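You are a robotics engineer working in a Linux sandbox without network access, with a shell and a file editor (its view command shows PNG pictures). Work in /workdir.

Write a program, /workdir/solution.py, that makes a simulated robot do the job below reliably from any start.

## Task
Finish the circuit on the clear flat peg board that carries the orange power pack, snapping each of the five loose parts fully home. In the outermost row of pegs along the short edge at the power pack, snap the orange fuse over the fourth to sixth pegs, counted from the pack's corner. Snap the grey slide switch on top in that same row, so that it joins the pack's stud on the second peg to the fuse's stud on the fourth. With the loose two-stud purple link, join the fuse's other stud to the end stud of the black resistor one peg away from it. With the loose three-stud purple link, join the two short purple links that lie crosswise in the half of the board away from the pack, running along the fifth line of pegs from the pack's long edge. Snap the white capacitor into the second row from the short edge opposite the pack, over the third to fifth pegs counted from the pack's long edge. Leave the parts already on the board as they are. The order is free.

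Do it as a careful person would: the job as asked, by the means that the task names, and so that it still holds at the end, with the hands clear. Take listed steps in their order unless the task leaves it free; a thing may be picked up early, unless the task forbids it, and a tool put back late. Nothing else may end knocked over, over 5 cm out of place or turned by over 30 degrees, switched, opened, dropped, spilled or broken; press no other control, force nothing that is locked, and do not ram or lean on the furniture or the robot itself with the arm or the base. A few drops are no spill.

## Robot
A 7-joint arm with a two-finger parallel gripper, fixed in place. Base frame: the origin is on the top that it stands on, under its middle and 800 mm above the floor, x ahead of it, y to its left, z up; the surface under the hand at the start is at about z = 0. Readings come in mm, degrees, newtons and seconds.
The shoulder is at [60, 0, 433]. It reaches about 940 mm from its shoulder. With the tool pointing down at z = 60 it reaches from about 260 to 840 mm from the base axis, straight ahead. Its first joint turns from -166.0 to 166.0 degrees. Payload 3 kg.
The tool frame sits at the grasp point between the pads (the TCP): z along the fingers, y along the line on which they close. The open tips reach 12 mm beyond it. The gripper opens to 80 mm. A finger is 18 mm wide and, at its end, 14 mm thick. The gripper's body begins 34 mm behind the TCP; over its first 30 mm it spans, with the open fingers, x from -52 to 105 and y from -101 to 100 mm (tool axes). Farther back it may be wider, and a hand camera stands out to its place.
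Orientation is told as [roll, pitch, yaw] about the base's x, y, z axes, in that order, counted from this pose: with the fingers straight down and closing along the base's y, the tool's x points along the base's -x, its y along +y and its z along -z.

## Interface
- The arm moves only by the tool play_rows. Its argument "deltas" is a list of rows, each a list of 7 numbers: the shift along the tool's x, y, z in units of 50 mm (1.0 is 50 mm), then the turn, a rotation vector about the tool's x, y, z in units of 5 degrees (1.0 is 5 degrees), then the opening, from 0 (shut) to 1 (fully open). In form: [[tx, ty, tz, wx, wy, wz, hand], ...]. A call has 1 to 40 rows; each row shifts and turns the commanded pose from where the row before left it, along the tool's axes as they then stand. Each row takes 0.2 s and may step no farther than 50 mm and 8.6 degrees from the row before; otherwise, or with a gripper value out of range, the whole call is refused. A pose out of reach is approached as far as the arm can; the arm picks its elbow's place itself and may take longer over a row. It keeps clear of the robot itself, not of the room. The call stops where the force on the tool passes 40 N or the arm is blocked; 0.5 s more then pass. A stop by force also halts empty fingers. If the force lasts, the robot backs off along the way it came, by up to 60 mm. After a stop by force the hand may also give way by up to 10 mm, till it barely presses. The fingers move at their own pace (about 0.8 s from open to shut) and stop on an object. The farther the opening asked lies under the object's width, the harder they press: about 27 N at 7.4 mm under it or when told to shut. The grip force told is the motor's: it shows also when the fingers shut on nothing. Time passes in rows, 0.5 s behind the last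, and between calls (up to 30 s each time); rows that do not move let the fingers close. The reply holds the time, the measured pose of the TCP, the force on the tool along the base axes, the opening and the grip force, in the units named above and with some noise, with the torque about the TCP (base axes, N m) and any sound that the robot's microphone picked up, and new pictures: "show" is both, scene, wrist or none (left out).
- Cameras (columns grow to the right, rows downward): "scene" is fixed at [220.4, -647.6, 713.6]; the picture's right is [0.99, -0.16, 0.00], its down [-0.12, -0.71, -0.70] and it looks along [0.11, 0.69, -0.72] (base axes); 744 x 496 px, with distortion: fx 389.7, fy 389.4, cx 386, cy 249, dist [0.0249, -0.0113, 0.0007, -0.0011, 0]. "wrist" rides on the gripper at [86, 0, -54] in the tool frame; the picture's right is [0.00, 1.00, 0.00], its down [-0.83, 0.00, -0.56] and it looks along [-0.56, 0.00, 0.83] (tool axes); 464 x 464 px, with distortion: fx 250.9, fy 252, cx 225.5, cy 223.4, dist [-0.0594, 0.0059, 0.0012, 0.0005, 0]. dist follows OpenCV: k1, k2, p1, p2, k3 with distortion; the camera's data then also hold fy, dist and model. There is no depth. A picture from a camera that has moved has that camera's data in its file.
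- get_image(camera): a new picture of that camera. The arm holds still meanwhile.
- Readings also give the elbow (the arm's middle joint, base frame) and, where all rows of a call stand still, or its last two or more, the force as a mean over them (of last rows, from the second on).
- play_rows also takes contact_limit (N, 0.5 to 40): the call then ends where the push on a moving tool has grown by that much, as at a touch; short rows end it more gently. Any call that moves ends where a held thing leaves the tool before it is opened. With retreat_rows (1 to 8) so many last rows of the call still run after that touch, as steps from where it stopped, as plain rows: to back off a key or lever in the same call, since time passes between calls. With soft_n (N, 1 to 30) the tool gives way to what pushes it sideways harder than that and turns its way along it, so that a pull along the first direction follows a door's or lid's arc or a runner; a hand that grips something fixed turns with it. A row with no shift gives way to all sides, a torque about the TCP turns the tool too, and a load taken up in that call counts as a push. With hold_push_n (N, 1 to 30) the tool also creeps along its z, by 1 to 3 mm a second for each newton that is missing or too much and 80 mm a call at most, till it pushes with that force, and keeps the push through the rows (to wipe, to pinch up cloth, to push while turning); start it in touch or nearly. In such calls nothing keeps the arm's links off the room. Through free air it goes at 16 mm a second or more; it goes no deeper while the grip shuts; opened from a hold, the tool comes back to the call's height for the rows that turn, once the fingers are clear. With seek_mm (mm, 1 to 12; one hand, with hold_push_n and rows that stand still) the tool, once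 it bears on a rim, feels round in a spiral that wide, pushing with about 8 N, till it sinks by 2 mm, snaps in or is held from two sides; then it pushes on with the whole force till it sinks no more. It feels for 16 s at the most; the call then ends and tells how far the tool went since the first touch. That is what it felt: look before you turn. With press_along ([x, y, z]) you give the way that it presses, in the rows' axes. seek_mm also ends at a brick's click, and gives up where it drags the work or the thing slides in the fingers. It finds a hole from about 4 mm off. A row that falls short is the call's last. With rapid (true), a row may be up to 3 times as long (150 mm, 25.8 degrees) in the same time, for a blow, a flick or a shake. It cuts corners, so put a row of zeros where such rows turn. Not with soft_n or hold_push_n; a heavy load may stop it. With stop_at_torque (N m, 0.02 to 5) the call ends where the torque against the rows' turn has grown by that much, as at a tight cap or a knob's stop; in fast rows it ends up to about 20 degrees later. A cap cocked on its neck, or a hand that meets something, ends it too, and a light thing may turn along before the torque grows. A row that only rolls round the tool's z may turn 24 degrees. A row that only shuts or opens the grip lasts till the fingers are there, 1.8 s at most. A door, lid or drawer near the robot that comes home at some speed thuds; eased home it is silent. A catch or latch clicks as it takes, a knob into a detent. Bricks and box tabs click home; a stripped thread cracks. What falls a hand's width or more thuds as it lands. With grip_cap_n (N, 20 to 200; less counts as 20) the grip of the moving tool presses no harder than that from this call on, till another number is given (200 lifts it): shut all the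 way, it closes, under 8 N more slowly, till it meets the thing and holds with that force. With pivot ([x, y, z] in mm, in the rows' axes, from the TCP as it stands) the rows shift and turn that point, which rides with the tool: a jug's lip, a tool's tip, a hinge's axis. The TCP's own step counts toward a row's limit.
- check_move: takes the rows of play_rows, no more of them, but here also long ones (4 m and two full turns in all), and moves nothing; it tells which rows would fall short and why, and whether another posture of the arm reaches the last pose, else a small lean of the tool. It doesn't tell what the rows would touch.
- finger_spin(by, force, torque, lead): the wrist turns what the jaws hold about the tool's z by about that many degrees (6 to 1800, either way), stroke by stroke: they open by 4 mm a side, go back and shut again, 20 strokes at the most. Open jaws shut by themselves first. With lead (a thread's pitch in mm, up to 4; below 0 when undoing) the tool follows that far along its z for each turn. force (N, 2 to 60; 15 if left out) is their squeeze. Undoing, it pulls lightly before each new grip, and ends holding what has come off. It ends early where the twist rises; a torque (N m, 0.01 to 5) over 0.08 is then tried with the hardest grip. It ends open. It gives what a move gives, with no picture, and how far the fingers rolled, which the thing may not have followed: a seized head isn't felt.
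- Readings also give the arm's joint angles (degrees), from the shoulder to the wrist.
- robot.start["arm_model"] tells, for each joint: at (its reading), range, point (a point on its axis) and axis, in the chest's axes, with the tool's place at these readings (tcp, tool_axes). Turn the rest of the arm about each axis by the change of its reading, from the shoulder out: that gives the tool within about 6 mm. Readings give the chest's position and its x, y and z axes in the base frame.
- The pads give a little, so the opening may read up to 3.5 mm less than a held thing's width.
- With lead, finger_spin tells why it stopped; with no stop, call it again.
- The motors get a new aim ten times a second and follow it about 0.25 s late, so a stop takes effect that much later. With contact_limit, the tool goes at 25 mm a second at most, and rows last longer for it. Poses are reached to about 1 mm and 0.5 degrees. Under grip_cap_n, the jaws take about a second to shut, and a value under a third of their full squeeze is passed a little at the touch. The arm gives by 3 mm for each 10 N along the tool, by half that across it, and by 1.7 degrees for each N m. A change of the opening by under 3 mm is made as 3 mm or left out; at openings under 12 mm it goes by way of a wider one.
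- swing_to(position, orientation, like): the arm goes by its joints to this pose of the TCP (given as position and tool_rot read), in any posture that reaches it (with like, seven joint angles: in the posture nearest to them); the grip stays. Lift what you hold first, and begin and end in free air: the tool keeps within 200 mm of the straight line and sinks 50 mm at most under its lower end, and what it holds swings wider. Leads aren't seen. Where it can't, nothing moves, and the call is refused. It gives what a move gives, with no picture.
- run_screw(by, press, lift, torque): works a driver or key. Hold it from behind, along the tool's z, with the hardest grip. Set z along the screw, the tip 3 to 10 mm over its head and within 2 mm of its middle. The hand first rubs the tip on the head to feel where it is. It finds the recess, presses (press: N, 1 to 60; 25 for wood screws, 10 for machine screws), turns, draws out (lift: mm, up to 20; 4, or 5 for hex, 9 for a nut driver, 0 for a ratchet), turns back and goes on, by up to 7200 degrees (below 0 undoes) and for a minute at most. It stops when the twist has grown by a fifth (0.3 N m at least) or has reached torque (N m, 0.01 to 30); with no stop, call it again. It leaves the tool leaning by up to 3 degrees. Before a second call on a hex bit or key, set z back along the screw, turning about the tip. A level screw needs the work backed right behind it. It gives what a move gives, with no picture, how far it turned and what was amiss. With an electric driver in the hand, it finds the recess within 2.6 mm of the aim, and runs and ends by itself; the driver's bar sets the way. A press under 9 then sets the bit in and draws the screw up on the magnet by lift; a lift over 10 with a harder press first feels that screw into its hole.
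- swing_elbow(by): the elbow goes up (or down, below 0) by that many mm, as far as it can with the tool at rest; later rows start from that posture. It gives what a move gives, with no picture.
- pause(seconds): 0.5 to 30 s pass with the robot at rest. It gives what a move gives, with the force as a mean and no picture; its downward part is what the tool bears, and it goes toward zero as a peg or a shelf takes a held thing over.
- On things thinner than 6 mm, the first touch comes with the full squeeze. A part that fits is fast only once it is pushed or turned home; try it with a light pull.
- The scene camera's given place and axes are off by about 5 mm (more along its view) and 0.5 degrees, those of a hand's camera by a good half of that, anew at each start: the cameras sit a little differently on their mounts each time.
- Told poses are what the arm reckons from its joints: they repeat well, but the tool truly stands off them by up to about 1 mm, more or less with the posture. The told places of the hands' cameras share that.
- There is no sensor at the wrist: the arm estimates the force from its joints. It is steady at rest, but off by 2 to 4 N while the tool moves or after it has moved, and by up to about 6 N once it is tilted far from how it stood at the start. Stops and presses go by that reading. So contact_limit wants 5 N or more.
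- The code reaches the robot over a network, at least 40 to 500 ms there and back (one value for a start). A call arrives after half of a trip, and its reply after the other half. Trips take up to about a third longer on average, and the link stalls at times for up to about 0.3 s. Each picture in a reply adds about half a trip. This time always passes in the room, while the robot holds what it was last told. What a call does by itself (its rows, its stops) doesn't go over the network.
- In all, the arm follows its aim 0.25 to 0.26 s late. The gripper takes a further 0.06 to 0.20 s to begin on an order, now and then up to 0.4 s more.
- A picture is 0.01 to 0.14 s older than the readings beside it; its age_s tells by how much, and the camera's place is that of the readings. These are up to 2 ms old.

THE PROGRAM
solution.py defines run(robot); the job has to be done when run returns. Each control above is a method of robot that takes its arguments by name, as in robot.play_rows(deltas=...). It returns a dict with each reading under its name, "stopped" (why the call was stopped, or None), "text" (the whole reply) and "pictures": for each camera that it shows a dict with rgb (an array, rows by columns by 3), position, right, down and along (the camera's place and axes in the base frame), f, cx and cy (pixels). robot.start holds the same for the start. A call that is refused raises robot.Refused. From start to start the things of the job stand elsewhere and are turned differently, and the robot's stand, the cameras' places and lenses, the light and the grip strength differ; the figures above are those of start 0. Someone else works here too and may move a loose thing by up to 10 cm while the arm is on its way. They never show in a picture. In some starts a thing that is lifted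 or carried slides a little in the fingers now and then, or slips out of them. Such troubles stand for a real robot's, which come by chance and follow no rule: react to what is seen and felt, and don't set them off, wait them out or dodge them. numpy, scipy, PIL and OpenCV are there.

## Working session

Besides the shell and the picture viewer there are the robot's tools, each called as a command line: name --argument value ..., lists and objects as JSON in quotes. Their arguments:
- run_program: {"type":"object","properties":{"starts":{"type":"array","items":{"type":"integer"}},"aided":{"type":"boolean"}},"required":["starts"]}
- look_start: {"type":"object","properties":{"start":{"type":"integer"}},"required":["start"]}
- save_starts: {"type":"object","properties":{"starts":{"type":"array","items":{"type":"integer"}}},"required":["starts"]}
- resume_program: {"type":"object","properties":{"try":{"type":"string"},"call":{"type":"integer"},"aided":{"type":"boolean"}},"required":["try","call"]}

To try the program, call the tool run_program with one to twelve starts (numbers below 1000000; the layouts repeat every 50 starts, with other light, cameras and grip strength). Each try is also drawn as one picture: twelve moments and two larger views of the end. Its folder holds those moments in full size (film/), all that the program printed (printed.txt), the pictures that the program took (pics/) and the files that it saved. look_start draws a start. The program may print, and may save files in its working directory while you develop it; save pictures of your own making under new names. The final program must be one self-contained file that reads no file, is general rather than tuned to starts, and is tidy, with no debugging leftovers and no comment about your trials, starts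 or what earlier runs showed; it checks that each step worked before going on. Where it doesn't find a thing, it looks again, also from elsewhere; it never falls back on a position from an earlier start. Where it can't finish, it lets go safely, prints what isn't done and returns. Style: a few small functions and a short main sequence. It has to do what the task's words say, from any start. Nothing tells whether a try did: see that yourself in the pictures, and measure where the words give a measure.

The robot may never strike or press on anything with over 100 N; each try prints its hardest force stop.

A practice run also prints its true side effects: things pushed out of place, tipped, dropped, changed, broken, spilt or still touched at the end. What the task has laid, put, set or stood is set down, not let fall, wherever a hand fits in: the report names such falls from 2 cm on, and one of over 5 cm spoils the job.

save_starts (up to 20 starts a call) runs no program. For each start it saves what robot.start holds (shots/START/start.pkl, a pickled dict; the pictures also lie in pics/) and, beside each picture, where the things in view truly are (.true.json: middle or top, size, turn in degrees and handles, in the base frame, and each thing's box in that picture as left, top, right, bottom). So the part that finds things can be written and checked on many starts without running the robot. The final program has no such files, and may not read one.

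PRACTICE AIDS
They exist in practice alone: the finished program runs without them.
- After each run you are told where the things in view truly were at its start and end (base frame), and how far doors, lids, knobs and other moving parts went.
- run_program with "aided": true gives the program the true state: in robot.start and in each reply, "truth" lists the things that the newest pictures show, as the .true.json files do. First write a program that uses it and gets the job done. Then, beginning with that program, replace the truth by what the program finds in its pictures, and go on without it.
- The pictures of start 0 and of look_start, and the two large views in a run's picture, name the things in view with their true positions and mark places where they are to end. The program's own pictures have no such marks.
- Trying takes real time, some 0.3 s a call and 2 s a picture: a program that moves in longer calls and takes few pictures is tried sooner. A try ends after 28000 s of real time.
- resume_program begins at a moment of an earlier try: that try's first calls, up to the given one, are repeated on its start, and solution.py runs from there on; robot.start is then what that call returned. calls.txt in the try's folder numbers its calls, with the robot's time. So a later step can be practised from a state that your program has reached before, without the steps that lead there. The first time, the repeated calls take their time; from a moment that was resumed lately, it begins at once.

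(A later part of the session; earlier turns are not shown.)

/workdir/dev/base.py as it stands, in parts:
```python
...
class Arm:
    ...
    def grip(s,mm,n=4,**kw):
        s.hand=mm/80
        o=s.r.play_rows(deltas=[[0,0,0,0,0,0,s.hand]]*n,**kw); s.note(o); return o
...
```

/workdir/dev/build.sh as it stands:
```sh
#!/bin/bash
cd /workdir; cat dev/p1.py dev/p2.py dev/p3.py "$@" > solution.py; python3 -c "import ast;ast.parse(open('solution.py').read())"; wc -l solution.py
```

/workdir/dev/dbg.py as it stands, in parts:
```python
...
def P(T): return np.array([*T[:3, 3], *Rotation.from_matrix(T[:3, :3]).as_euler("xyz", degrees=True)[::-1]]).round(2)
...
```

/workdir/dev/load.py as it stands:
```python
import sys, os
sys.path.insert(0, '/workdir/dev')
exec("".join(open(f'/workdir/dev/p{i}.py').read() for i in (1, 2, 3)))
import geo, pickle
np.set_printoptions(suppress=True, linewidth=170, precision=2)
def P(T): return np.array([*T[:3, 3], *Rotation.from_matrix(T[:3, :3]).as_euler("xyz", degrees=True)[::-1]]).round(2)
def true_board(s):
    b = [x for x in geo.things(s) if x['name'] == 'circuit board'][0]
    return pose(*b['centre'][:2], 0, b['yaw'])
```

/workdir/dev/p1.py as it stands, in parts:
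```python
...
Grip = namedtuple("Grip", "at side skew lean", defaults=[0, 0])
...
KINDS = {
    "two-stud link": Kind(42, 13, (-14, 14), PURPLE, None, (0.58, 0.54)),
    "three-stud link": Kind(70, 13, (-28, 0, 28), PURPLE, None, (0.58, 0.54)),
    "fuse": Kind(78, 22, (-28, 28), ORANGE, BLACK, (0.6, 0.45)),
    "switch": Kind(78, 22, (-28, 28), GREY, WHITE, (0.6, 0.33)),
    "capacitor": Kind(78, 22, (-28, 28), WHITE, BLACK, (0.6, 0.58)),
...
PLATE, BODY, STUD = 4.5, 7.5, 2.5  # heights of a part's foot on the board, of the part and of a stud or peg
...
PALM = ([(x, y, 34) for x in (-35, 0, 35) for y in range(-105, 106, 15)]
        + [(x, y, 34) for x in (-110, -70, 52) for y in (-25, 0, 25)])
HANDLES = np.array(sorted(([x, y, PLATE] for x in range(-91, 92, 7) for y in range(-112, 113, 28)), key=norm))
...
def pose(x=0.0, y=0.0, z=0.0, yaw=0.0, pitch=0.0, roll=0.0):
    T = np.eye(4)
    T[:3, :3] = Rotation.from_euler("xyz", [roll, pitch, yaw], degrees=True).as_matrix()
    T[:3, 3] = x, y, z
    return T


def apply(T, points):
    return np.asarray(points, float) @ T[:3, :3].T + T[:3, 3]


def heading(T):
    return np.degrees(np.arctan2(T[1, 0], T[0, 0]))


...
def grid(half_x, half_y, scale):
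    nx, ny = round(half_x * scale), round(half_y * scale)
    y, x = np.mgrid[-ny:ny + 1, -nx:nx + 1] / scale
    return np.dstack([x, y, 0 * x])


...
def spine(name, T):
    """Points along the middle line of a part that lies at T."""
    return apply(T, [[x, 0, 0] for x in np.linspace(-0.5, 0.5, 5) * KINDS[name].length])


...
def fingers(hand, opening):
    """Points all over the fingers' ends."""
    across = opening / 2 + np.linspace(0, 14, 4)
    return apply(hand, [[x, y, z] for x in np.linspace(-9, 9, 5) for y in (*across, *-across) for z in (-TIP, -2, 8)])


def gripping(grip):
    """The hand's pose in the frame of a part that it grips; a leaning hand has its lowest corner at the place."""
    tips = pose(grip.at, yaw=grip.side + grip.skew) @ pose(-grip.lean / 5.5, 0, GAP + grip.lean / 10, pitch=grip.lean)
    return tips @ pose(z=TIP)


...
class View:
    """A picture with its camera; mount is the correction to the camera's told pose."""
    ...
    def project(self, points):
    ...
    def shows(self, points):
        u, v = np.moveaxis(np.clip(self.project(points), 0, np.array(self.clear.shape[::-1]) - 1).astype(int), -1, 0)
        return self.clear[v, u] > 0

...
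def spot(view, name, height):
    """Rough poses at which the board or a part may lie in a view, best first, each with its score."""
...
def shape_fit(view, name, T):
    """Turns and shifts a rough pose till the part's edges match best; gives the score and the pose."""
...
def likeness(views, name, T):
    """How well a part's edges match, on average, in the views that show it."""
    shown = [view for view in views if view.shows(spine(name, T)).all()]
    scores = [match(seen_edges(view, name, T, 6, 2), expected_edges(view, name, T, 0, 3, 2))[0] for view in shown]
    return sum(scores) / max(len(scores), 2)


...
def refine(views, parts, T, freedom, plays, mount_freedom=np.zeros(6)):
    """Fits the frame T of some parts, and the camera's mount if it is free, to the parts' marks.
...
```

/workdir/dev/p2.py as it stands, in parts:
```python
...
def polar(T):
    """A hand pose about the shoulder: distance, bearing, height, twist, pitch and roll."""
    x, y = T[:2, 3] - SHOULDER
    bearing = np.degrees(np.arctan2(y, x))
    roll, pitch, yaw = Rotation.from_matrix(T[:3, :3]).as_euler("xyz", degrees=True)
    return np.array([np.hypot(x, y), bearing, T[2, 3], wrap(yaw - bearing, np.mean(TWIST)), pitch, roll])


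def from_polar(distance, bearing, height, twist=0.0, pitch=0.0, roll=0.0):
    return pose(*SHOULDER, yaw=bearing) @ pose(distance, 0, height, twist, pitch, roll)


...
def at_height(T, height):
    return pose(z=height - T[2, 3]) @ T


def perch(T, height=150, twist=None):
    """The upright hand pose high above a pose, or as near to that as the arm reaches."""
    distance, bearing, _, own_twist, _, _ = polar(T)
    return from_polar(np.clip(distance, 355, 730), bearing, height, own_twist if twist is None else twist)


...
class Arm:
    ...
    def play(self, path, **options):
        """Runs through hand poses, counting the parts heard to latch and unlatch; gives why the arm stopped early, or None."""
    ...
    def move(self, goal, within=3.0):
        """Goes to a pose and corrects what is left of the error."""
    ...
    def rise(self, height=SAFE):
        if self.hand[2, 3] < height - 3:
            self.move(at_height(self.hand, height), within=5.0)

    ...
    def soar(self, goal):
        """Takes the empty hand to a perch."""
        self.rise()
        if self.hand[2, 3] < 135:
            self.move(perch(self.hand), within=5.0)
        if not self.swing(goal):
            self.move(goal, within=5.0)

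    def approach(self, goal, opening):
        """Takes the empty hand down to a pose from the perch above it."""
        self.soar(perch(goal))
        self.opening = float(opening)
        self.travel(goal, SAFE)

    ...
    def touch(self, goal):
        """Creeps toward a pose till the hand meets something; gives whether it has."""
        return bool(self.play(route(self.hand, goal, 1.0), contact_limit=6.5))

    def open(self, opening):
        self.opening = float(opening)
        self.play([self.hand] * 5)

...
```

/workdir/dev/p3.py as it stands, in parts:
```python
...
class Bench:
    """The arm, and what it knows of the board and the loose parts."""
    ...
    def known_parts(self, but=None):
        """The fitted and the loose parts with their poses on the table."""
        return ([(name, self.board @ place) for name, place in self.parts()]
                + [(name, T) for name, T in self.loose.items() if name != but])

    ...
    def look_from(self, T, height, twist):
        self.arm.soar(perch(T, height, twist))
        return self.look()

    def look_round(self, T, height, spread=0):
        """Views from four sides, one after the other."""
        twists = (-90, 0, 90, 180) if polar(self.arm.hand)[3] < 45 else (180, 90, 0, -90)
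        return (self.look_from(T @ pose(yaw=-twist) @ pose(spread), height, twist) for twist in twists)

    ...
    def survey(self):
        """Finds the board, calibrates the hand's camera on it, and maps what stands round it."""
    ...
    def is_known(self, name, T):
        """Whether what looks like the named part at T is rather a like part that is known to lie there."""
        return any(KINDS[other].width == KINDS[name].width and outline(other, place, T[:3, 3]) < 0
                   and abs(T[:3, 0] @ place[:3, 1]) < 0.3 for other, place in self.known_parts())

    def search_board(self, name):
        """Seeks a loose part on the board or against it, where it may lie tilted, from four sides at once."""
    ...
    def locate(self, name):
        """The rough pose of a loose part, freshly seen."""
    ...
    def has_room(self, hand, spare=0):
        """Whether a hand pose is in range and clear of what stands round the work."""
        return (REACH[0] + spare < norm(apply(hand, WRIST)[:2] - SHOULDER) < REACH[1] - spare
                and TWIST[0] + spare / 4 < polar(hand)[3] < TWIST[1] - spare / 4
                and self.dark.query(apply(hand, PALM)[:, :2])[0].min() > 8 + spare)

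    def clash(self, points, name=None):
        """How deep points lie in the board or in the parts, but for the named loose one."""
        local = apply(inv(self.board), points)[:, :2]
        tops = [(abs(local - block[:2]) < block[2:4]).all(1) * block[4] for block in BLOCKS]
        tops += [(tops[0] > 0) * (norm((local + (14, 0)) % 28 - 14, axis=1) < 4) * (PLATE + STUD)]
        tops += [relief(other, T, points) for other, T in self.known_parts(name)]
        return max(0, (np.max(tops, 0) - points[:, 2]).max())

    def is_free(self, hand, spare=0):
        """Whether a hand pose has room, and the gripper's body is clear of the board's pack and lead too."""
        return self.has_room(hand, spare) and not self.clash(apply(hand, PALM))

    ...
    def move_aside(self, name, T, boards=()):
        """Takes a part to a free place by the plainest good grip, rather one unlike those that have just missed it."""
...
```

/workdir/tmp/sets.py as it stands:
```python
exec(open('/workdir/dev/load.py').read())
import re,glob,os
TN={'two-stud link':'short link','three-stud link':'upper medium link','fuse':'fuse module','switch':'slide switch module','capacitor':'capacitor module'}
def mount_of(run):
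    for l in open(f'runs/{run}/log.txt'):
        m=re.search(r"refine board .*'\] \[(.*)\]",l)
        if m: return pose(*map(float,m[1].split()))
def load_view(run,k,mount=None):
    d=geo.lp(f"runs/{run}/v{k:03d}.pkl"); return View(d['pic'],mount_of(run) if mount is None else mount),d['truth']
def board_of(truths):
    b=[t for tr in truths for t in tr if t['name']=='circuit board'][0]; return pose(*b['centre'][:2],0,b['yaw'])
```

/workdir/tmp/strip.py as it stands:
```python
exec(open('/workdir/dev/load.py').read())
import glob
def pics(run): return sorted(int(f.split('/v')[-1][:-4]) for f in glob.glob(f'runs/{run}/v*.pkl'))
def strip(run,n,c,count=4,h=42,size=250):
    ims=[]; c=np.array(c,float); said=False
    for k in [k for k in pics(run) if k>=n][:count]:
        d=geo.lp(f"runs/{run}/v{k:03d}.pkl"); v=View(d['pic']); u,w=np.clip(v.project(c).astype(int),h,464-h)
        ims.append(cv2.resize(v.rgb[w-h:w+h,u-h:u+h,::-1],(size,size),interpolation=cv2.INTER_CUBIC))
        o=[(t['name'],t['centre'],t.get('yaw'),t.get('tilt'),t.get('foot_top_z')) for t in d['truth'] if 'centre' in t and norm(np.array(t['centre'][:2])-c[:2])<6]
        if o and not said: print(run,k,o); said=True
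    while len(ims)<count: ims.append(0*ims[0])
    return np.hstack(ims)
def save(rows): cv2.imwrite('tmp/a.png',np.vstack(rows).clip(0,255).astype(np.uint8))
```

```bash
cd /workdir; cat > tmp/t15.py <<'E'
exec(open('/workdir/tmp/sets.py').read())
run='033_start103'; name='three-stud link'
vt=[load_view(run,k) for k in (253,255,257,259)]; views=[v for v,_ in vt]; B=board_of([t for _,t in vt])
for i,v in enumerate(views):
    for s,T in spot(v,name,14):
        if norm(T[:2,3]-(653,160))<60:
            F,ag=refine(views,[(name,pose())],at_height(T,8),(10,10,10,10,20,0),(9,6,4,2))
            print(i,round(s,2),P(T)[:4],P(F),round(likeness(views,name,F),2),[v.shows(spine(name,F)).all() for v in views])
v=load_view(run,251)[0]
print([(s,P(T)) for s,T in spot(v,name,5)[:3]])
E
python3 tmp/t15.py
```

```text
0 0.54 [656.24 163.65   0.    80.  ] [654.27 160.65   2.02  83.69  -4.39  -0.  ] 0.78 [np.True_, np.True_, np.True_, np.True_]
0 0.42 [656.24 135.65   0.    90.  ] [651.2  132.9   -0.07  83.66  -4.26   0.  ] 0.58 [np.True_, np.False_, np.True_, np.True_]
1 0.53 [655.03 159.93   0.    80.  ] [654.27 160.65   2.02  83.69  -4.38  -0.  ] 0.78 [np.True_, np.True_, np.True_, np.True_]
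1 0.39 [653.03 133.93   0.    80.  ] [651.19 132.9   -0.07  83.61  -4.25   0.  ] 0.58 [np.True_, np.False_, np.True_, np.True_]
2 0.77 [654.24 161.66   0.    80.  ] [654.27 160.65   2.02  83.69  -4.39   0.  ] 0.78 [np.True_, np.True_, np.True_, np.True_]
3 0.68 [654.95 163.56   0.    80.  ] [654.27 160.65   2.02  83.69  -4.39  -0.  ] 0.78 [np.True_, np.True_, np.True_, np.True_]
[(np.float64(0.621969997882843), array([710.08, 188.98,   0.  ,  50.  ,   0.  ,   0.  ])), (np.float64(0.6073161363601685), array([654.08, 160.98,   0.  ,  80.  ,   0.  ,   0.  ])), (np.float64(0.5042259693145752), array([686.08, 248.98,   0.  ,  50.  ,   0.  ,   0.  ]))]
```

```bash
cd /workdir; mkdir -p dev/old4; cp dev/p?.py dev/old4/; python3 - <<'E'
p='dev/p1.py'; s=open(p).read()
s=s.replace("GAP + grip.lean / 10, pitch","GAP + abs(grip.lean) / 10, pitch")
s=s.replace("for y in (-25, 0, 25)])","for y in (-25, 0, 25)] + [(52, 0, 207)])")
open(p,'w').write(s)
p='dev/p3.py'; s=open(p).read()
s=s.replace("for other, place in self.known_parts())\n\n    def search_board","for other, place in self.known_parts(name))\n\n    def search_board")
open(p,'w').write(s)
E
cat > dev/x3.py <<'E'

# ---- development: roll experiments
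def true_link(b, name, near):
    o = b.arm.robot.get_image(camera="wrist")
    ts = [t for t in o["truth"] if "link" in t["name"] and norm(np.array(t["centre"][:2]) - near[:2, 3]) < 90 and abs(max(t["size"]) - KINDS[name].length) < 3]
    t = min(ts, key=lambda t: norm(np.array(t["centre"][:2]) - near[:2, 3]))
    return t
def rolling(self, T):
    ways = [[T @ gripping(Grip(0, side, 0, lean)) for lean in (43, -22)] for side in (90, -90)]
    for hands in sorted(ways, key=lambda hands: abs(polar(hands[0])[3] - 45)):
        if all(self.is_free(hand) for hand in hands): return hands
def _run(robot):
    b = Bench(robot); arm = b.arm
    b.survey()
    for name in ("three-stud link", "two-stud link"):
        T = b.loose[name]
        W = [pose(*from_polar(d, polar(T)[1] + a, 0)[:2, 3], yaw=heading(T)) for a in (0, 10, -10, 20, -20, 30, -30) for d in (480, 440, 520, 400)]
        b.is_handy = lambda T: all(rolling(b, T @ pose(0, y)) is not None and not b.clash(apply(T @ pose(0, y), grid(70, 40, 0.1).reshape(-1, 3)), name) for y in (-60, 0, 60))
        b.move_aside(name, b.locate(name)); T = b.loose[name]
        for k, speed in enumerate(SPEEDS):
            b.look_from(T, 150, 90); t = true_link(b, name, T)
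            list(b.look_round(T, 240))
            print(name[:3], t["centre"], t["yaw"], "tilt", t["tilt"], t["foot_top_z"], "then", speed, end=" ")
            T = pose(*t["centre"][:2], 0, t["yaw"] + 90); b.loose[name] = T
            hands = rolling(b, T)
            if hands is None:
                print("no room"); break
            start, end = hands
            arm.approach(pose(z=30) @ start, 80); arm.move(pose(z=8) @ start, 1); arm.touch(start); arm.open(0)
            print("w", arm.reply["gripper_width"])
            arm.move(pose(z=15) @ start); arm.move(pose(z=15) @ end)
            way = np.append(-end[:2, 0] / norm(end[:2, 0]), 0)
            arm.move(pose(*-way * 3 * speed) @ pose(z=8) @ end, 1)
            arm.touch(pose(*-way * 3 * speed) @ end)
            arm.opening = 80.0
            arm.play([pose(*way * speed * i) @ arm.hand for i in range(1, 5)] + [pose(*way * speed * 4) @ arm.hand] * 2)
            arm.rise()
SPEEDS = [0, 0, 0, 15, 15, 15, 0]
E
dev/build.sh dev/dbg.py dev/x3.py
```

```text
1114 solution.py
```

run_program --starts '[16]' --aided true

```text
start 16: the program ran to its end; ended at 497 s after 268 calls; force stops 1, the hardest at 40 N; side effects: link f tipped; picture: runs/034_start16/film.png
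truly, at the start (base frame, mm): circuit board middle [619.0, 203.0, 4.0], turned -164.0 degrees; tapped resistor middle [569.0, 174.0, 10.0], turned -164.0 degrees; short link middle [598.0, 124.0, 10.0], turned -164.0 degrees; short link middle [558.0, 214.0, 17.0], turned -164.0 degrees; short link middle [609.0, 186.0, 10.0], turned -164.0 degrees; resistor module middle [546.0, 255.0, 10.0], turned -164.0 degrees; tapped resistor middle [650.0, 197.0, 10.0], turned -164.0 degrees; tapped resistor middle [573.0, 263.0, 10.0], turned -164.0 degrees; short link middle [569.0, 276.0, 17.0], turned -164.0 degrees; short link middle [638.0, 237.0, 17.0], turned -164.0 degrees; lower medium link middle [634.0, 251.0, 10.0], turned -164.0 degrees; short link middle [640.0, 282.0, 10.0], turned -164.0 degrees; red led module middle [815.0, 182.0, 150.0], turned -90.0 degrees; jack plug middle [675.0, 299.0, 35.0], turned -164.0 degrees; short link middle [803.0, 210.0, 110.0], turned -90.0 degrees; power pack middle [659.0, 317.0, 16.0], turned -164.0 degrees
truly, at the end (base frame, mm): circuit board middle [619.0, 203.0, 4.0], turned -164.0 degrees; upper medium link middle [333.0, 495.0, 6.0], turned -84.0 degrees; main switch middle [407.0, 422.0, 12.0], slid to 0.0 (shut 0.0, open 6.0); slide switch module middle [408.0, 419.0, 5.0], turned -84.0 degrees; short link middle [270.0, 320.0, 5.0], turned -91.0 degrees; capacitor module middle [560.0, 420.0, 6.0], turned -90.0 degrees; short link middle [640.0, 282.0, 10.0], turned -164.0 degrees; lead middle [681.0, 334.0, 43.0]; power pack middle [659.0, 317.0, 16.0], turned -164.0 degrees; lower medium link middle [634.0, 251.0, 10.0], turned -164.0 degrees; jack plug middle [675.0, 299.0, 35.0], turned -164.0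 degrees
truly, parts that move: main switch slides from 0 (shut) to 6 (open) mm: 0 at the start, 0 to 0 on the way, 0 at the end
thr [348.0, 241.0, 5.0] -90.0 tilt 0 [0.0, 10.0] then 0 w 69.4
thr [348.0, 257.0, 5.0] -87.0 tilt 0 [0.0, 10.0] then 0 w 69.4
thr [348.0, 274.0, 5.0] -87.0 tilt 0 [0.0, 10.0] then 0 w 69.4
thr [347.0, 291.0, 5.0] -87.0 tilt 0 [0.0, 10.0] then 15 w 69.4
thr [344.0, 351.0, 5.0] -86.0 tilt 0 [0.0, 10.0] then 15 w 69.4
thr [341.0, 409.0, 5.0] -84.0 tilt 0 [0.0, 10.0] then 15 w 69.2
thr [335.0, 472.0, 5.0] -84.0 tilt 0 [0.0, 10.0] then 0 w 69.4
Traceback (most recent call last):
  File "solution.py", line 1074, in run
    try: _run(_spy)
         ~~~~^^^^^^
  File "solution.py", line 1097, in _run
    b.look_from(T, 150, 90); t = true_link(b, name, T)
                                 ~~~~~~~~~^^^^^^^^^^^^
  File "solution.py", line 1082, in true_link
    t = min(ts, key=lambda t: norm(np.array(t["centre"][:2]) - near[:2, 3]))
ValueError: min() iterable argument is empty
```

```bash
cd /workdir; cat > dev/x4.py <<'E'

def _run(robot):
    arm = Arm(robot)
    T = pose(330, 130, 0, 90)
    arm.soar(perch(T))
    for lean in (40, 45, 50, 55, 60, -22, -26, -30, -34, -38):
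        goal = T @ gripping(Grip(0, 0, 0, lean))
        arm.move(pose(z=45) @ goal); arm.move(pose(z=32) @ goal)
        s = arm.touch(pose(z=-6) @ goal)
        print(lean, s, "above", round((arm.hand - goal)[2, 3], 1), "low corner", fingers(arm.hand, 80)[:, 2].min().round(1), arm.reply["moment"], arm.reply["joint angles"])
        arm.move(pose(z=45) @ goal)
E
dev/build.sh dev/dbg.py dev/x4.py
```

```text
1087 solution.py
```

run_program --starts '[16]' --aided true

```text
start 16: the program ran to its end; ended at 117 s after 41 calls; force stops 0; side effects: none; picture: runs/035_start16/film.png
truly, at the start (base frame, mm): circuit board middle [619.0, 203.0, 4.0], turned -164.0 degrees; tapped resistor middle [569.0, 174.0, 10.0], turned -164.0 degrees; short link middle [598.0, 124.0, 10.0], turned -164.0 degrees; short link middle [558.0, 214.0, 17.0], turned -164.0 degrees; short link middle [609.0, 186.0, 10.0], turned -164.0 degrees; resistor module middle [546.0, 255.0, 10.0], turned -164.0 degrees; tapped resistor middle [650.0, 197.0, 10.0], turned -164.0 degrees; tapped resistor middle [573.0, 263.0, 10.0], turned -164.0 degrees; short link middle [569.0, 276.0, 17.0], turned -164.0 degrees; short link middle [638.0, 237.0, 17.0], turned -164.0 degrees; lower medium link middle [634.0, 251.0, 10.0], turned -164.0 degrees; short link middle [640.0, 282.0, 10.0], turned -164.0 degrees; red led module middle [815.0, 182.0, 150.0], turned -90.0 degrees; jack plug middle [675.0, 299.0, 35.0], turned -164.0 degrees; short link middle [803.0, 210.0, 110.0], turned -90.0 degrees; power pack middle [659.0, 317.0, 16.0], turned -164.0 degrees
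truly, at the end (base frame, mm): circuit board middle [619.0, 203.0, 4.0], turned -164.0 degrees; upper medium link middle [270.0, 200.0, 5.0], turned -90.0 degrees; short link middle [270.0, 320.0, 5.0], turned -90.0 degrees; short link middle [558.0, 214.0, 17.0], turned -164.0 degrees; tapped resistor middle [569.0, 174.0, 10.0], turned -164.0 degrees; resistor module middle [546.0, 255.0, 10.0], turned -164.0 degrees; short link middle [598.0, 124.0, 10.0], turned -164.0 degrees; tapped resistor middle [573.0, 263.0, 10.0], turned -164.0 degrees; short link middle [569.0, 276.0, 17.0], turned -164.0 degrees; short link middle [609.0, 186.0, 10.0], turned -164.0 degrees; slide switch module middle [400.0, 420.0, 5.0], turned -90.0 degrees; main switch middle [400.0, 423.0, 12.0], slid to 0.0 (shut 0.0, open 6.0); short link middle [638.0, 237.0, 17.0], turned -164.0 degrees; tapped resistor middle [650.0, 197.0, 10.0], turned -164.0 degrees; lower medium link middle [634.0, 251.0, 10.0], turned -164.0 degrees; fuse module middle [480.0, 420.0, 5.0], turned -90.0 degrees
truly, parts that move: main switch slides from 0 (shut) to 6 (open) mm: 0 at the start, 0 to 0 on the way, 0 at the end
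40 True above -0.7 low corner 0.2 [-0.18, 0.03, 0.1] [33.9, 41.0, 1.1, 141.3, -58.1, 39.0, 3.8]
45 True above -0.7 low corner -0.0 [-0.2, 0.1, 0.11] [35.6, 42.7, 2.1, 138.7, -54.9, 45.3, 3.0]
50 True above -0.8 low corner 0.1 [-0.2, 0.06, -0.04] [37.1, 44.7, 2.8, 136.1, -52.3, 51.2, 2.3]
55 True above 1.4 low corner 2.2 [-0.15, -0.02, 0.24] [38.5, 46.4, 3.2, 133.5, -50.1, 56.7, 1.6]
60 True above 7.7 low corner 8.7 [-0.08, -0.02, 0.03] [40.3, 47.9, 3.6, 131.0, -48.0, 62.8, 1.1]
-22 True above -0.8 low corner 0.6 [0.18, 0.09, 0.11] [-40.4, 58.3, 28.5, 138.9, -143.0, 6.2, 30.8]
-26 True above -0.8 low corner 0.6 [0.21, 0.24, 0.13] [-46.3, 62.3, 29.7, 138.5, -141.8, 5.0, 23.9]
-30 True above -0.7 low corner 0.5 [0.07, 0.32, 0.17] [-50.7, 65.5, 29.8, 137.8, -140.4, 3.0, 17.6]
-34 True above -0.6 low corner 0.6 [0.43, 0.3, 0.08] [-52.9, 67.8, 29.0, 136.4, -139.8, -0.2, 13.9]
-38 True above 4.0 low corner 4.9 [-0.1, 0.34, 0.01] [-54.9, 69.6, 28.6, 135.6, -139.1, -3.5, 10.6]
```

```bash
cd /workdir; cat > dev/x3.py <<'E'

# ---- development: roll experiments
def true_link(b, name, near, views):
    ts = []
    for o in views: ts += [t for t in o if "link" in t["name"] and norm(np.array(t["centre"][:2]) - near[:2, 3]) < 60]
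    return min(ts, key=lambda t: norm(np.array(t["centre"][:2]) - near[:2, 3]))
def rolling(self, name, T):
    ways = [[T @ gripping(Grip(0, side, 0, lean)) for lean in (50, -32)] for side in (90, -90)]
    for hands in sorted(ways, key=lambda hands: abs(polar(hands[0])[3] - 45)):
        if all(self.has_room(hand) for hand in hands) and not self.clash(apply(T, grid(110, 130, 0.1).reshape(-1, 3)), name): return hands
_truths = []
def look(self):
    o = self.arm.robot.get_image(camera="wrist"); _truths.append(o["truth"])
    return View(o["pictures"]["wrist"], self.mount)
Bench.look = look
def _run(robot):
    b = Bench(robot); arm = b.arm
    b.survey()
    for name in ("three-stud link", "two-stud link"):
        b.is_handy = lambda T: all(rolling(b, name, T @ pose(0, y)) is not None for y in (-30, 0, 30))
        b.move_aside(name, b.locate(name)); T = b.loose[name]
        for k in range(7):
            b.look_from(T, 150, 90)
            list(b.look_round(T, 240))
            t = true_link(b, name, T, _truths[-5:])
            print(_spy.n, name[:3], t["centre"], t["yaw"], "tilt", t["tilt"], t["size"], t["foot_top_z"], end=" ")
            T = pose(*t["centre"][:2], 0, t["yaw"] + 90); b.loose[name] = T
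            hands = rolling(b, name, T)
            if hands is None or k == 6:
                print("no room"); break
            start, end = hands
            arm.approach(pose(z=30) @ start, 80); arm.move(pose(z=8) @ start, 1); arm.touch(start); arm.open(0)
            print("w", arm.reply["gripper_width"])
            arm.move(pose(z=20) @ start); arm.move(pose(z=20) @ end)
            arm.move(pose(z=8) @ end, 1)
            arm.touch(pose(z=-3) @ end)
            arm.open(80)
            arm.rise()
E
dev/build.sh dev/dbg.py dev/x3.py
```

```text
1114 solution.py
```

run_program --starts '[16,63]' --aided true

```text
start 16: the program ran to its end; ended at 757 s after 395 calls; force stops 0; side effects: link f tipped; link h tipped; picture: runs/036_start16/film.png
truly, at the start (base frame, mm): circuit board middle [619.0, 203.0, 4.0], turned -164.0 degrees; tapped resistor middle [569.0, 174.0, 10.0], turned -164.0 degrees; short link middle [598.0, 124.0, 10.0], turned -164.0 degrees; short link middle [558.0, 214.0, 17.0], turned -164.0 degrees; short link middle [609.0, 186.0, 10.0], turned -164.0 degrees; resistor module middle [546.0, 255.0, 10.0], turned -164.0 degrees; tapped resistor middle [650.0, 197.0, 10.0], turned -164.0 degrees; tapped resistor middle [573.0, 263.0, 10.0], turned -164.0 degrees; short link middle [569.0, 276.0, 17.0], turned -164.0 degrees; short link middle [638.0, 237.0, 17.0], turned -164.0 degrees; lower medium link middle [634.0, 251.0, 10.0], turned -164.0 degrees; short link middle [640.0, 282.0, 10.0], turned -164.0 degrees; red led module middle [815.0, 182.0, 150.0], turned -90.0 degrees; jack plug middle [675.0, 299.0, 35.0], turned -164.0 degrees; short link middle [803.0, 210.0, 110.0], turned -90.0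 degrees; power pack middle [659.0, 317.0, 16.0], turned -164.0 degrees
truly, at the end (base frame, mm): circuit board middle [619.0, 203.0, 4.0], turned -164.0 degrees; short link middle [271.0, 505.0, 5.0], turned 91.0 degrees; main switch middle [400.0, 423.0, 12.0], slid to 0.0 (shut 0.0, open 6.0); slide switch module middle [400.0, 420.0, 5.0], turned -90.0 degrees; fuse module middle [480.0, 420.0, 5.0], turned -90.0 degrees; capacitor module middle [560.0, 420.0, 6.0], turned -90.0 degrees; upper medium link middle [365.0, 199.0, 7.0], turned -137.0 degrees; resistor module middle [546.0, 255.0, 10.0], turned -164.0 degrees; short link middle [569.0, 276.0, 17.0], turned -164.0 degrees; tapped resistor middle [573.0, 263.0, 10.0], turned -164.0 degrees
truly, parts that move: main switch slides from 0 (shut) to 6 (open) mm: 0 at the start, 0 to 0 on the way, 0 at the end
70 thr [360.0, 200.0, 5.0] -90.0 tilt 0 [13.0, 70.0, 10.0] [0.0, 10.0] w 69.4
93 thr [362.0, 196.0, 5.0] 90.0 tilt 155 [13.0, 70.0, 10.0] [-3.0, 12.0] w 69.4
116 thr [363.0, 207.0, 7.0] -90.0 tilt 90 [13.0, 70.0, 10.0] [0.0, 13.0] w 69.4
139 thr [363.0, 193.0, 5.0] 89.0 tilt 155 [13.0, 70.0, 10.0] [-3.0, 12.0] w 69.4
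162 thr [364.0, 203.0, 7.0] -91.0 tilt 90 [13.0, 70.0, 10.0] [0.0, 13.0] w 69.4
185 thr [364.0, 187.0, 5.0] 88.0 tilt 155 [13.0, 70.0, 10.0] [-3.0, 12.0] w 69.4
208 thr [365.0, 199.0, 7.0] -137.0 tilt 90 [13.0, 70.0, 10.0] [0.0, 13.0] no room
257 two [271.0, 391.0, 5.0] -90.0 tilt 0 [13.0, 42.0, 10.0] [0.0, 10.0] w 41.4
280 two [271.0, 400.0, 7.0] -87.0 tilt 90 [13.0, 42.0, 10.0] [0.0, 13.0] w 41.4
303 two [271.0, 415.0, 5.0] 89.0 tilt 155 [13.0, 42.0, 10.0] [-3.0, 12.0] w 41.4
326 two [270.0, 439.0, 5.0] 92.0 tilt 155 [13.0, 42.0, 10.0] [-3.0, 12.0] w 41.4
349 two [269.0, 461.0, 5.0] 89.0 tilt 155 [13.0, 42.0, 10.0] [-3.0, 12.0] w 41.4
372 two [269.0, 483.0, 5.0] 88.0 tilt 155 [13.0, 42.0, 10.0] [-3.0, 12.0] w 41.4
395 two [271.0, 505.0, 5.0] 91.0 tilt 155 [13.0, 42.0, 10.0] [-3.0, 12.0] no room

start 63: the program ran to its end; ended at 250 s after 120 calls; force stops 0; side effects: link f tipped; picture: runs/036_start63/film.png
truly, at the start (base frame, mm): circuit board middle [479.0, 560.0, 4.0], turned 33.0 degrees; main switch middle [127.0, 450.0, 12.0], slid to 0.0 (shut 0.0, open 6.0); slide switch module middle [130.0, 450.0, 5.0], turned 0.0 degrees; fuse module middle [130.0, 530.0, 5.0], turned 0.0 degrees; capacitor module middle [130.0, 610.0, 6.0], turned 0.0 degrees; short link middle [230.0, 320.0, 5.0], turned 0.0 degrees
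truly, at the end (base frame, mm): circuit board middle [479.0, 560.0, 4.0], turned 33.0 degrees; upper medium link middle [365.0, 301.0, 5.0], turned 173.0 degrees; lead middle [457.0, 417.0, 43.0]; jack plug middle [453.0, 452.0, 35.0], turned 33.0 degrees; power pack middle [474.0, 440.0, 16.0], turned 33.0 degrees; short link middle [230.0, 320.0, 5.0], turned 0.0 degrees; short link middle [481.0, 478.0, 10.0], turned 33.0 degrees; lower medium link middle [478.0, 510.0, 10.0], turned 33.0 degrees; short link middle [470.0, 521.0, 17.0], turned 33.0 degrees; short link middle [548.0, 504.0, 17.0], turned 33.0 degrees; tapped resistor middle [540.0, 516.0, 10.0], turned 33.0 degrees; tapped resistor middle [448.0, 557.0, 10.0], turned 33.0 degrees; resistor module middle [564.0, 531.0, 10.0], turned 33.0 degrees; short link middle [483.0, 579.0, 10.0], turned 33.0 degrees; short link middle [541.0, 567.0, 17.0], turned 33.0 degrees; main switch middle [127.0, 450.0, 12.0], slid to 0.0 (shut 0.0, open 6.0)
truly, parts that move: main switch slides from 0 (shut) to 6 (open) mm: 0 at the start, 0 to 0 on the way, 0 at the end
51 thr [400.0, 261.0, 5.0] 0.0 tilt 0 [13.0, 70.0, 10.0] [0.0, 10.0] w 69.5
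74 thr [397.0, 261.0, 5.0] 177.0 tilt 155 [13.0, 70.0, 10.0] [-3.0, 12.0] w 69.5
97 thr [410.0, 260.0, 7.0] 166.0 tilt 90 [13.0, 70.0, 10.0] [0.0, 13.0] w 9.4
Traceback (most recent call last):
  File "solution.py", line 1074, in run
    try: _run(_spy)
         ~~~~^^^^^^
  File "solution.py", line 1101, in _run
    t = true_link(b, name, T, _truths[-5:])
  File "solution.py", line 1082, in true_link
    return min(ts, key=lambda t: norm(np.array(t["centre"][:2]) - near[:2, 3]))
ValueError: min() iterable argument is empty
```

```bash
cd /workdir; python3 - <<'E'
exec(open('tmp/strip.py').read())
r='036_start16'
save([strip(r,83,(362,196,5),5,50,220),strip(r,106,(363,207,7),5,50,220),strip(r,293,(271,415,5),5,36,220),strip('036_start63',64,(397,261,5),5,50,220)])
E
grep "seen" runs/036_start16/log.txt | tail -3
```

```text
036_start16 85 [('upper medium link', [362.0, 196.0, 5.0], 90.0, 155, [-3.0, 12.0])]
036_start16 108 [('upper medium link', [363.0, 207.0, 7.0], -90.0, 90, [0.0, 13.0])]
036_start16 295 [('short link', [271.0, 415.0, 5.0], 89.0, 155, [-3.0, 12.0])]
036_start63 66 [('upper medium link', [397.0, 261.0, 5.0], 177.0, 155, [-3.0, 12.0])]
   seen three-stud link [(1.49, [270.0, 200.0, 0.0, 0.0])]
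   seen two-stud link [(1.54, [269.0, 320.0, 0.0, 0.0]), (1.35, [256.0, 200.0, 0.0, 0.0]), (1.3, [284.0, 201.0, 0.0, 0.0])]
   seen two-stud link [(1.3, [270.0, 319.0, 0.0, 0.0])]
```

View /workdir/tmp/a.png

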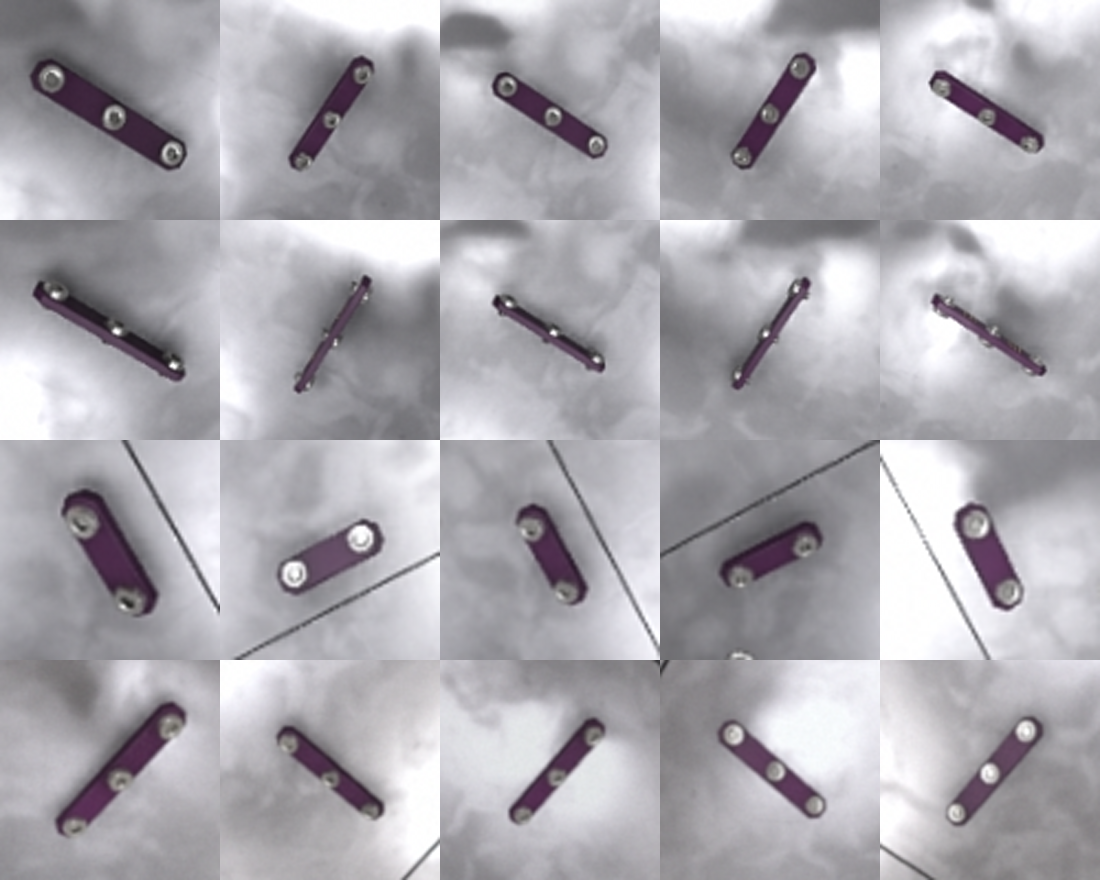

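```bash
cd /workdir; cat > tmp/t16.py <<'E'
exec(open('/workdir/tmp/sets.py').read())
def hue(view, points):
    r, g, b = np.moveaxis(np.log(cv2.GaussianBlur(view.rgb, (0, 0), 0.8) + 20), -1, 0)
    h = np.minimum(r - g - np.median(r - g), 1.5*(b - g - np.median(b - g)))
    u, v = np.moveaxis(view.project(points).round().clip(0, 463).astype(int), -1, 0)
    return h[v,u]
import collections
res=collections.defaultdict(list)
for run in sorted(os.listdir('runs')):
    if int(run[:3])<24 or not os.path.exists(f'runs/{run}/log.txt'): continue
    m=mount_of(run)
    if m is None: continue
    log=open(f'runs/{run}/log.txt').read()
    ks=[int(k) for k in re.findall(r'#(\d+) \S*look_from/look\S* PIC',log)]
    if not run.startswith('036'): ks=ks[9:][:40]
    out=collections.defaultdict(list)
    for k in ks:
        v,tr=load_view(run,k,m)
        for t in tr or []:
            if 'link' in t['name'] and t['centre'][2]<8 and t['tilt'] in (0,155) and 'size' in t:
                name='two-stud link' if t['size'][1]<50 else 'three-stud link'
                T=pose(*t['centre'][:2],0,t['yaw']+90)
                if not v.shows(spine(name,T)).all() or norm(v.camera[:3,3]-T[:3,3])>380: continue
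                s,T2=shape_fit(v,name,T)
                pts=apply(T2,[[at-14+x,y,BODY] for at in KINDS[name].studs[1:] for x in (-2,0,2) for y in (-2,0,2)])
                out[t['tilt']].append((np.median(hue(v,pts)),s))
    for tilt,o in out.items():
        o=np.array(o); print(run,tilt,len(o),'hue',o[:,0].min().round(2),o[:,0].max().round(2),'shape',o[:,1].min().round(2),o[:,1].max().round(2),flush=True)
E
timeout 550 python3 tmp/t16.py | awk '{printf "%s | ", $0; if (NR%2==0) print ""}'
```

```text
026_start0 0 7 hue -0.23 -0.08 shape 0.72 0.82 | 026_start14 0 9 hue -0.22 -0.08 shape 0.51 0.84 | 
026_start5 0 7 hue -0.25 -0.16 shape 0.63 0.83 | 026_start7 0 13 hue -0.22 -0.09 shape 0.59 0.87 | 
030_start13 0 4 hue -0.25 -0.17 shape 0.79 0.84 | 030_start16 0 10 hue -0.17 -0.12 shape 0.66 0.86 | 
030_start60 0 11 hue -0.21 -0.1 shape 0.65 0.81 | 030_start63 0 4 hue -0.24 -0.14 shape 0.79 0.87 | 
030_start66 0 8 hue -0.18 -0.1 shape 0.76 0.88 | 030_start9 0 6 hue -0.23 -0.15 shape 0.74 0.79 | 
031_start13 0 24 hue -0.23 -0.13 shape 0.69 0.85 | 031_start16 0 4 hue -0.17 -0.12 shape 0.66 0.87 | 
031_start9 0 3 hue -0.21 -0.17 shape 0.73 0.79 | 032_start10 0 3 hue -0.24 -0.13 shape 0.76 0.82 | 
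032_start13 0 13 hue -0.25 -0.14 shape 0.68 0.83 | 032_start16 0 4 hue -0.19 -0.13 shape 0.66 0.87 | 
032_start9 0 5 hue -0.23 -0.14 shape 0.71 0.81 | 033_start100 0 8 hue -0.23 -0.1 shape 0.76 0.81 | 
033_start103 0 5 hue -0.18 -0.09 shape 0.6 0.8 | 033_start105 0 13 hue -0.21 -0.12 shape 0.68 0.84 | 
033_start107 0 13 hue -0.21 -0.1 shape 0.6 0.85 | 033_start108 0 11 hue -0.23 -0.12 shape 0.72 0.86 | 
033_start114 0 10 hue -0.23 -0.1 shape 0.49 0.83 | 034_start16 0 56 hue -0.18 -0.08 shape 0.7 0.89 | 
036_start16 0 28 hue -0.17 -0.12 shape 0.72 0.85 | 036_start16 155 40 hue 0.21 0.47 shape 0.41 0.72 | 
036_start63 0 14 hue -0.22 -0.11 shape 0.67 0.85 | 036_start63 155 10 hue 0.23 0.44 shape 0.3 0.7 | 
```

```bash
cd /workdir; cat > tmp/t17.py <<'E'
exec(open('/workdir/tmp/sets.py').read())
for run,n,c,name in (('036_start16',106,(363,207),3),('036_start16',152,(364,203),3),('036_start16',198,(365,199),3),('036_start16',270,(271,400),2),('036_start63',87,(410,260),3),('036_start16',83,(362,196),3),('036_start16',293,(271,415),2)):
    name='two-stud link' if name==2 else 'three-stud link'
    ks=[int(k) for k in re.findall(r'#(\d+) \S* PIC',open(f'runs/{run}/log.txt').read()) if int(k)>=n][:5]
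    views=[load_view(run,k)[0] for k in ks]; line=''; L=0
    for v in views:
        h=[(s,T) for s,T in spot(v,name,5) if norm(T[:2,3]-c)<20][:1]
        for s,T in h:
            line+=f' {s:.2f}/{shape_fit(v,name,T)[0]:.2f}'
            F=refine(views[1:],[(name,pose())],at_height(T,8),(10,10,10,10,20,0),(9,6,4,2))[0]; L=max(L,likeness(views[1:],name,F))
    print(run,n,line,'likeness',round(L,2))
E
python3 tmp/t17.py
```

```text
036_start16 106  0.43/0.20 0.36/0.14 0.40/0.18 0.38/0.16 0.41/0.15 likeness 0.08
036_start16 152  0.42/0.18 0.37/0.13 0.41/0.20 0.37/0.16 0.43/0.15 likeness 0.07
036_start16 198  0.42/0.18 0.35/0.15 0.38/0.19 0.37/0.12 0.41/0.13 likeness 0.06
036_start16 270  0.38/0.19 0.41/0.16 0.39/0.20 0.46/0.17 0.35/0.14 likeness 0.07
036_start63 87  0.40/0.14 0.34/0.16 0.31/0.17 0.40/0.21 0.43/0.18 likeness 0.1
036_start16 83  0.70/0.66 0.68/0.54 0.71/0.69 0.70/0.65 0.65/0.52 likeness 0.61
036_start16 293  0.62/0.45 0.61/0.72 0.65/0.51 0.65/0.49 0.66/0.66 likeness 0.61
```

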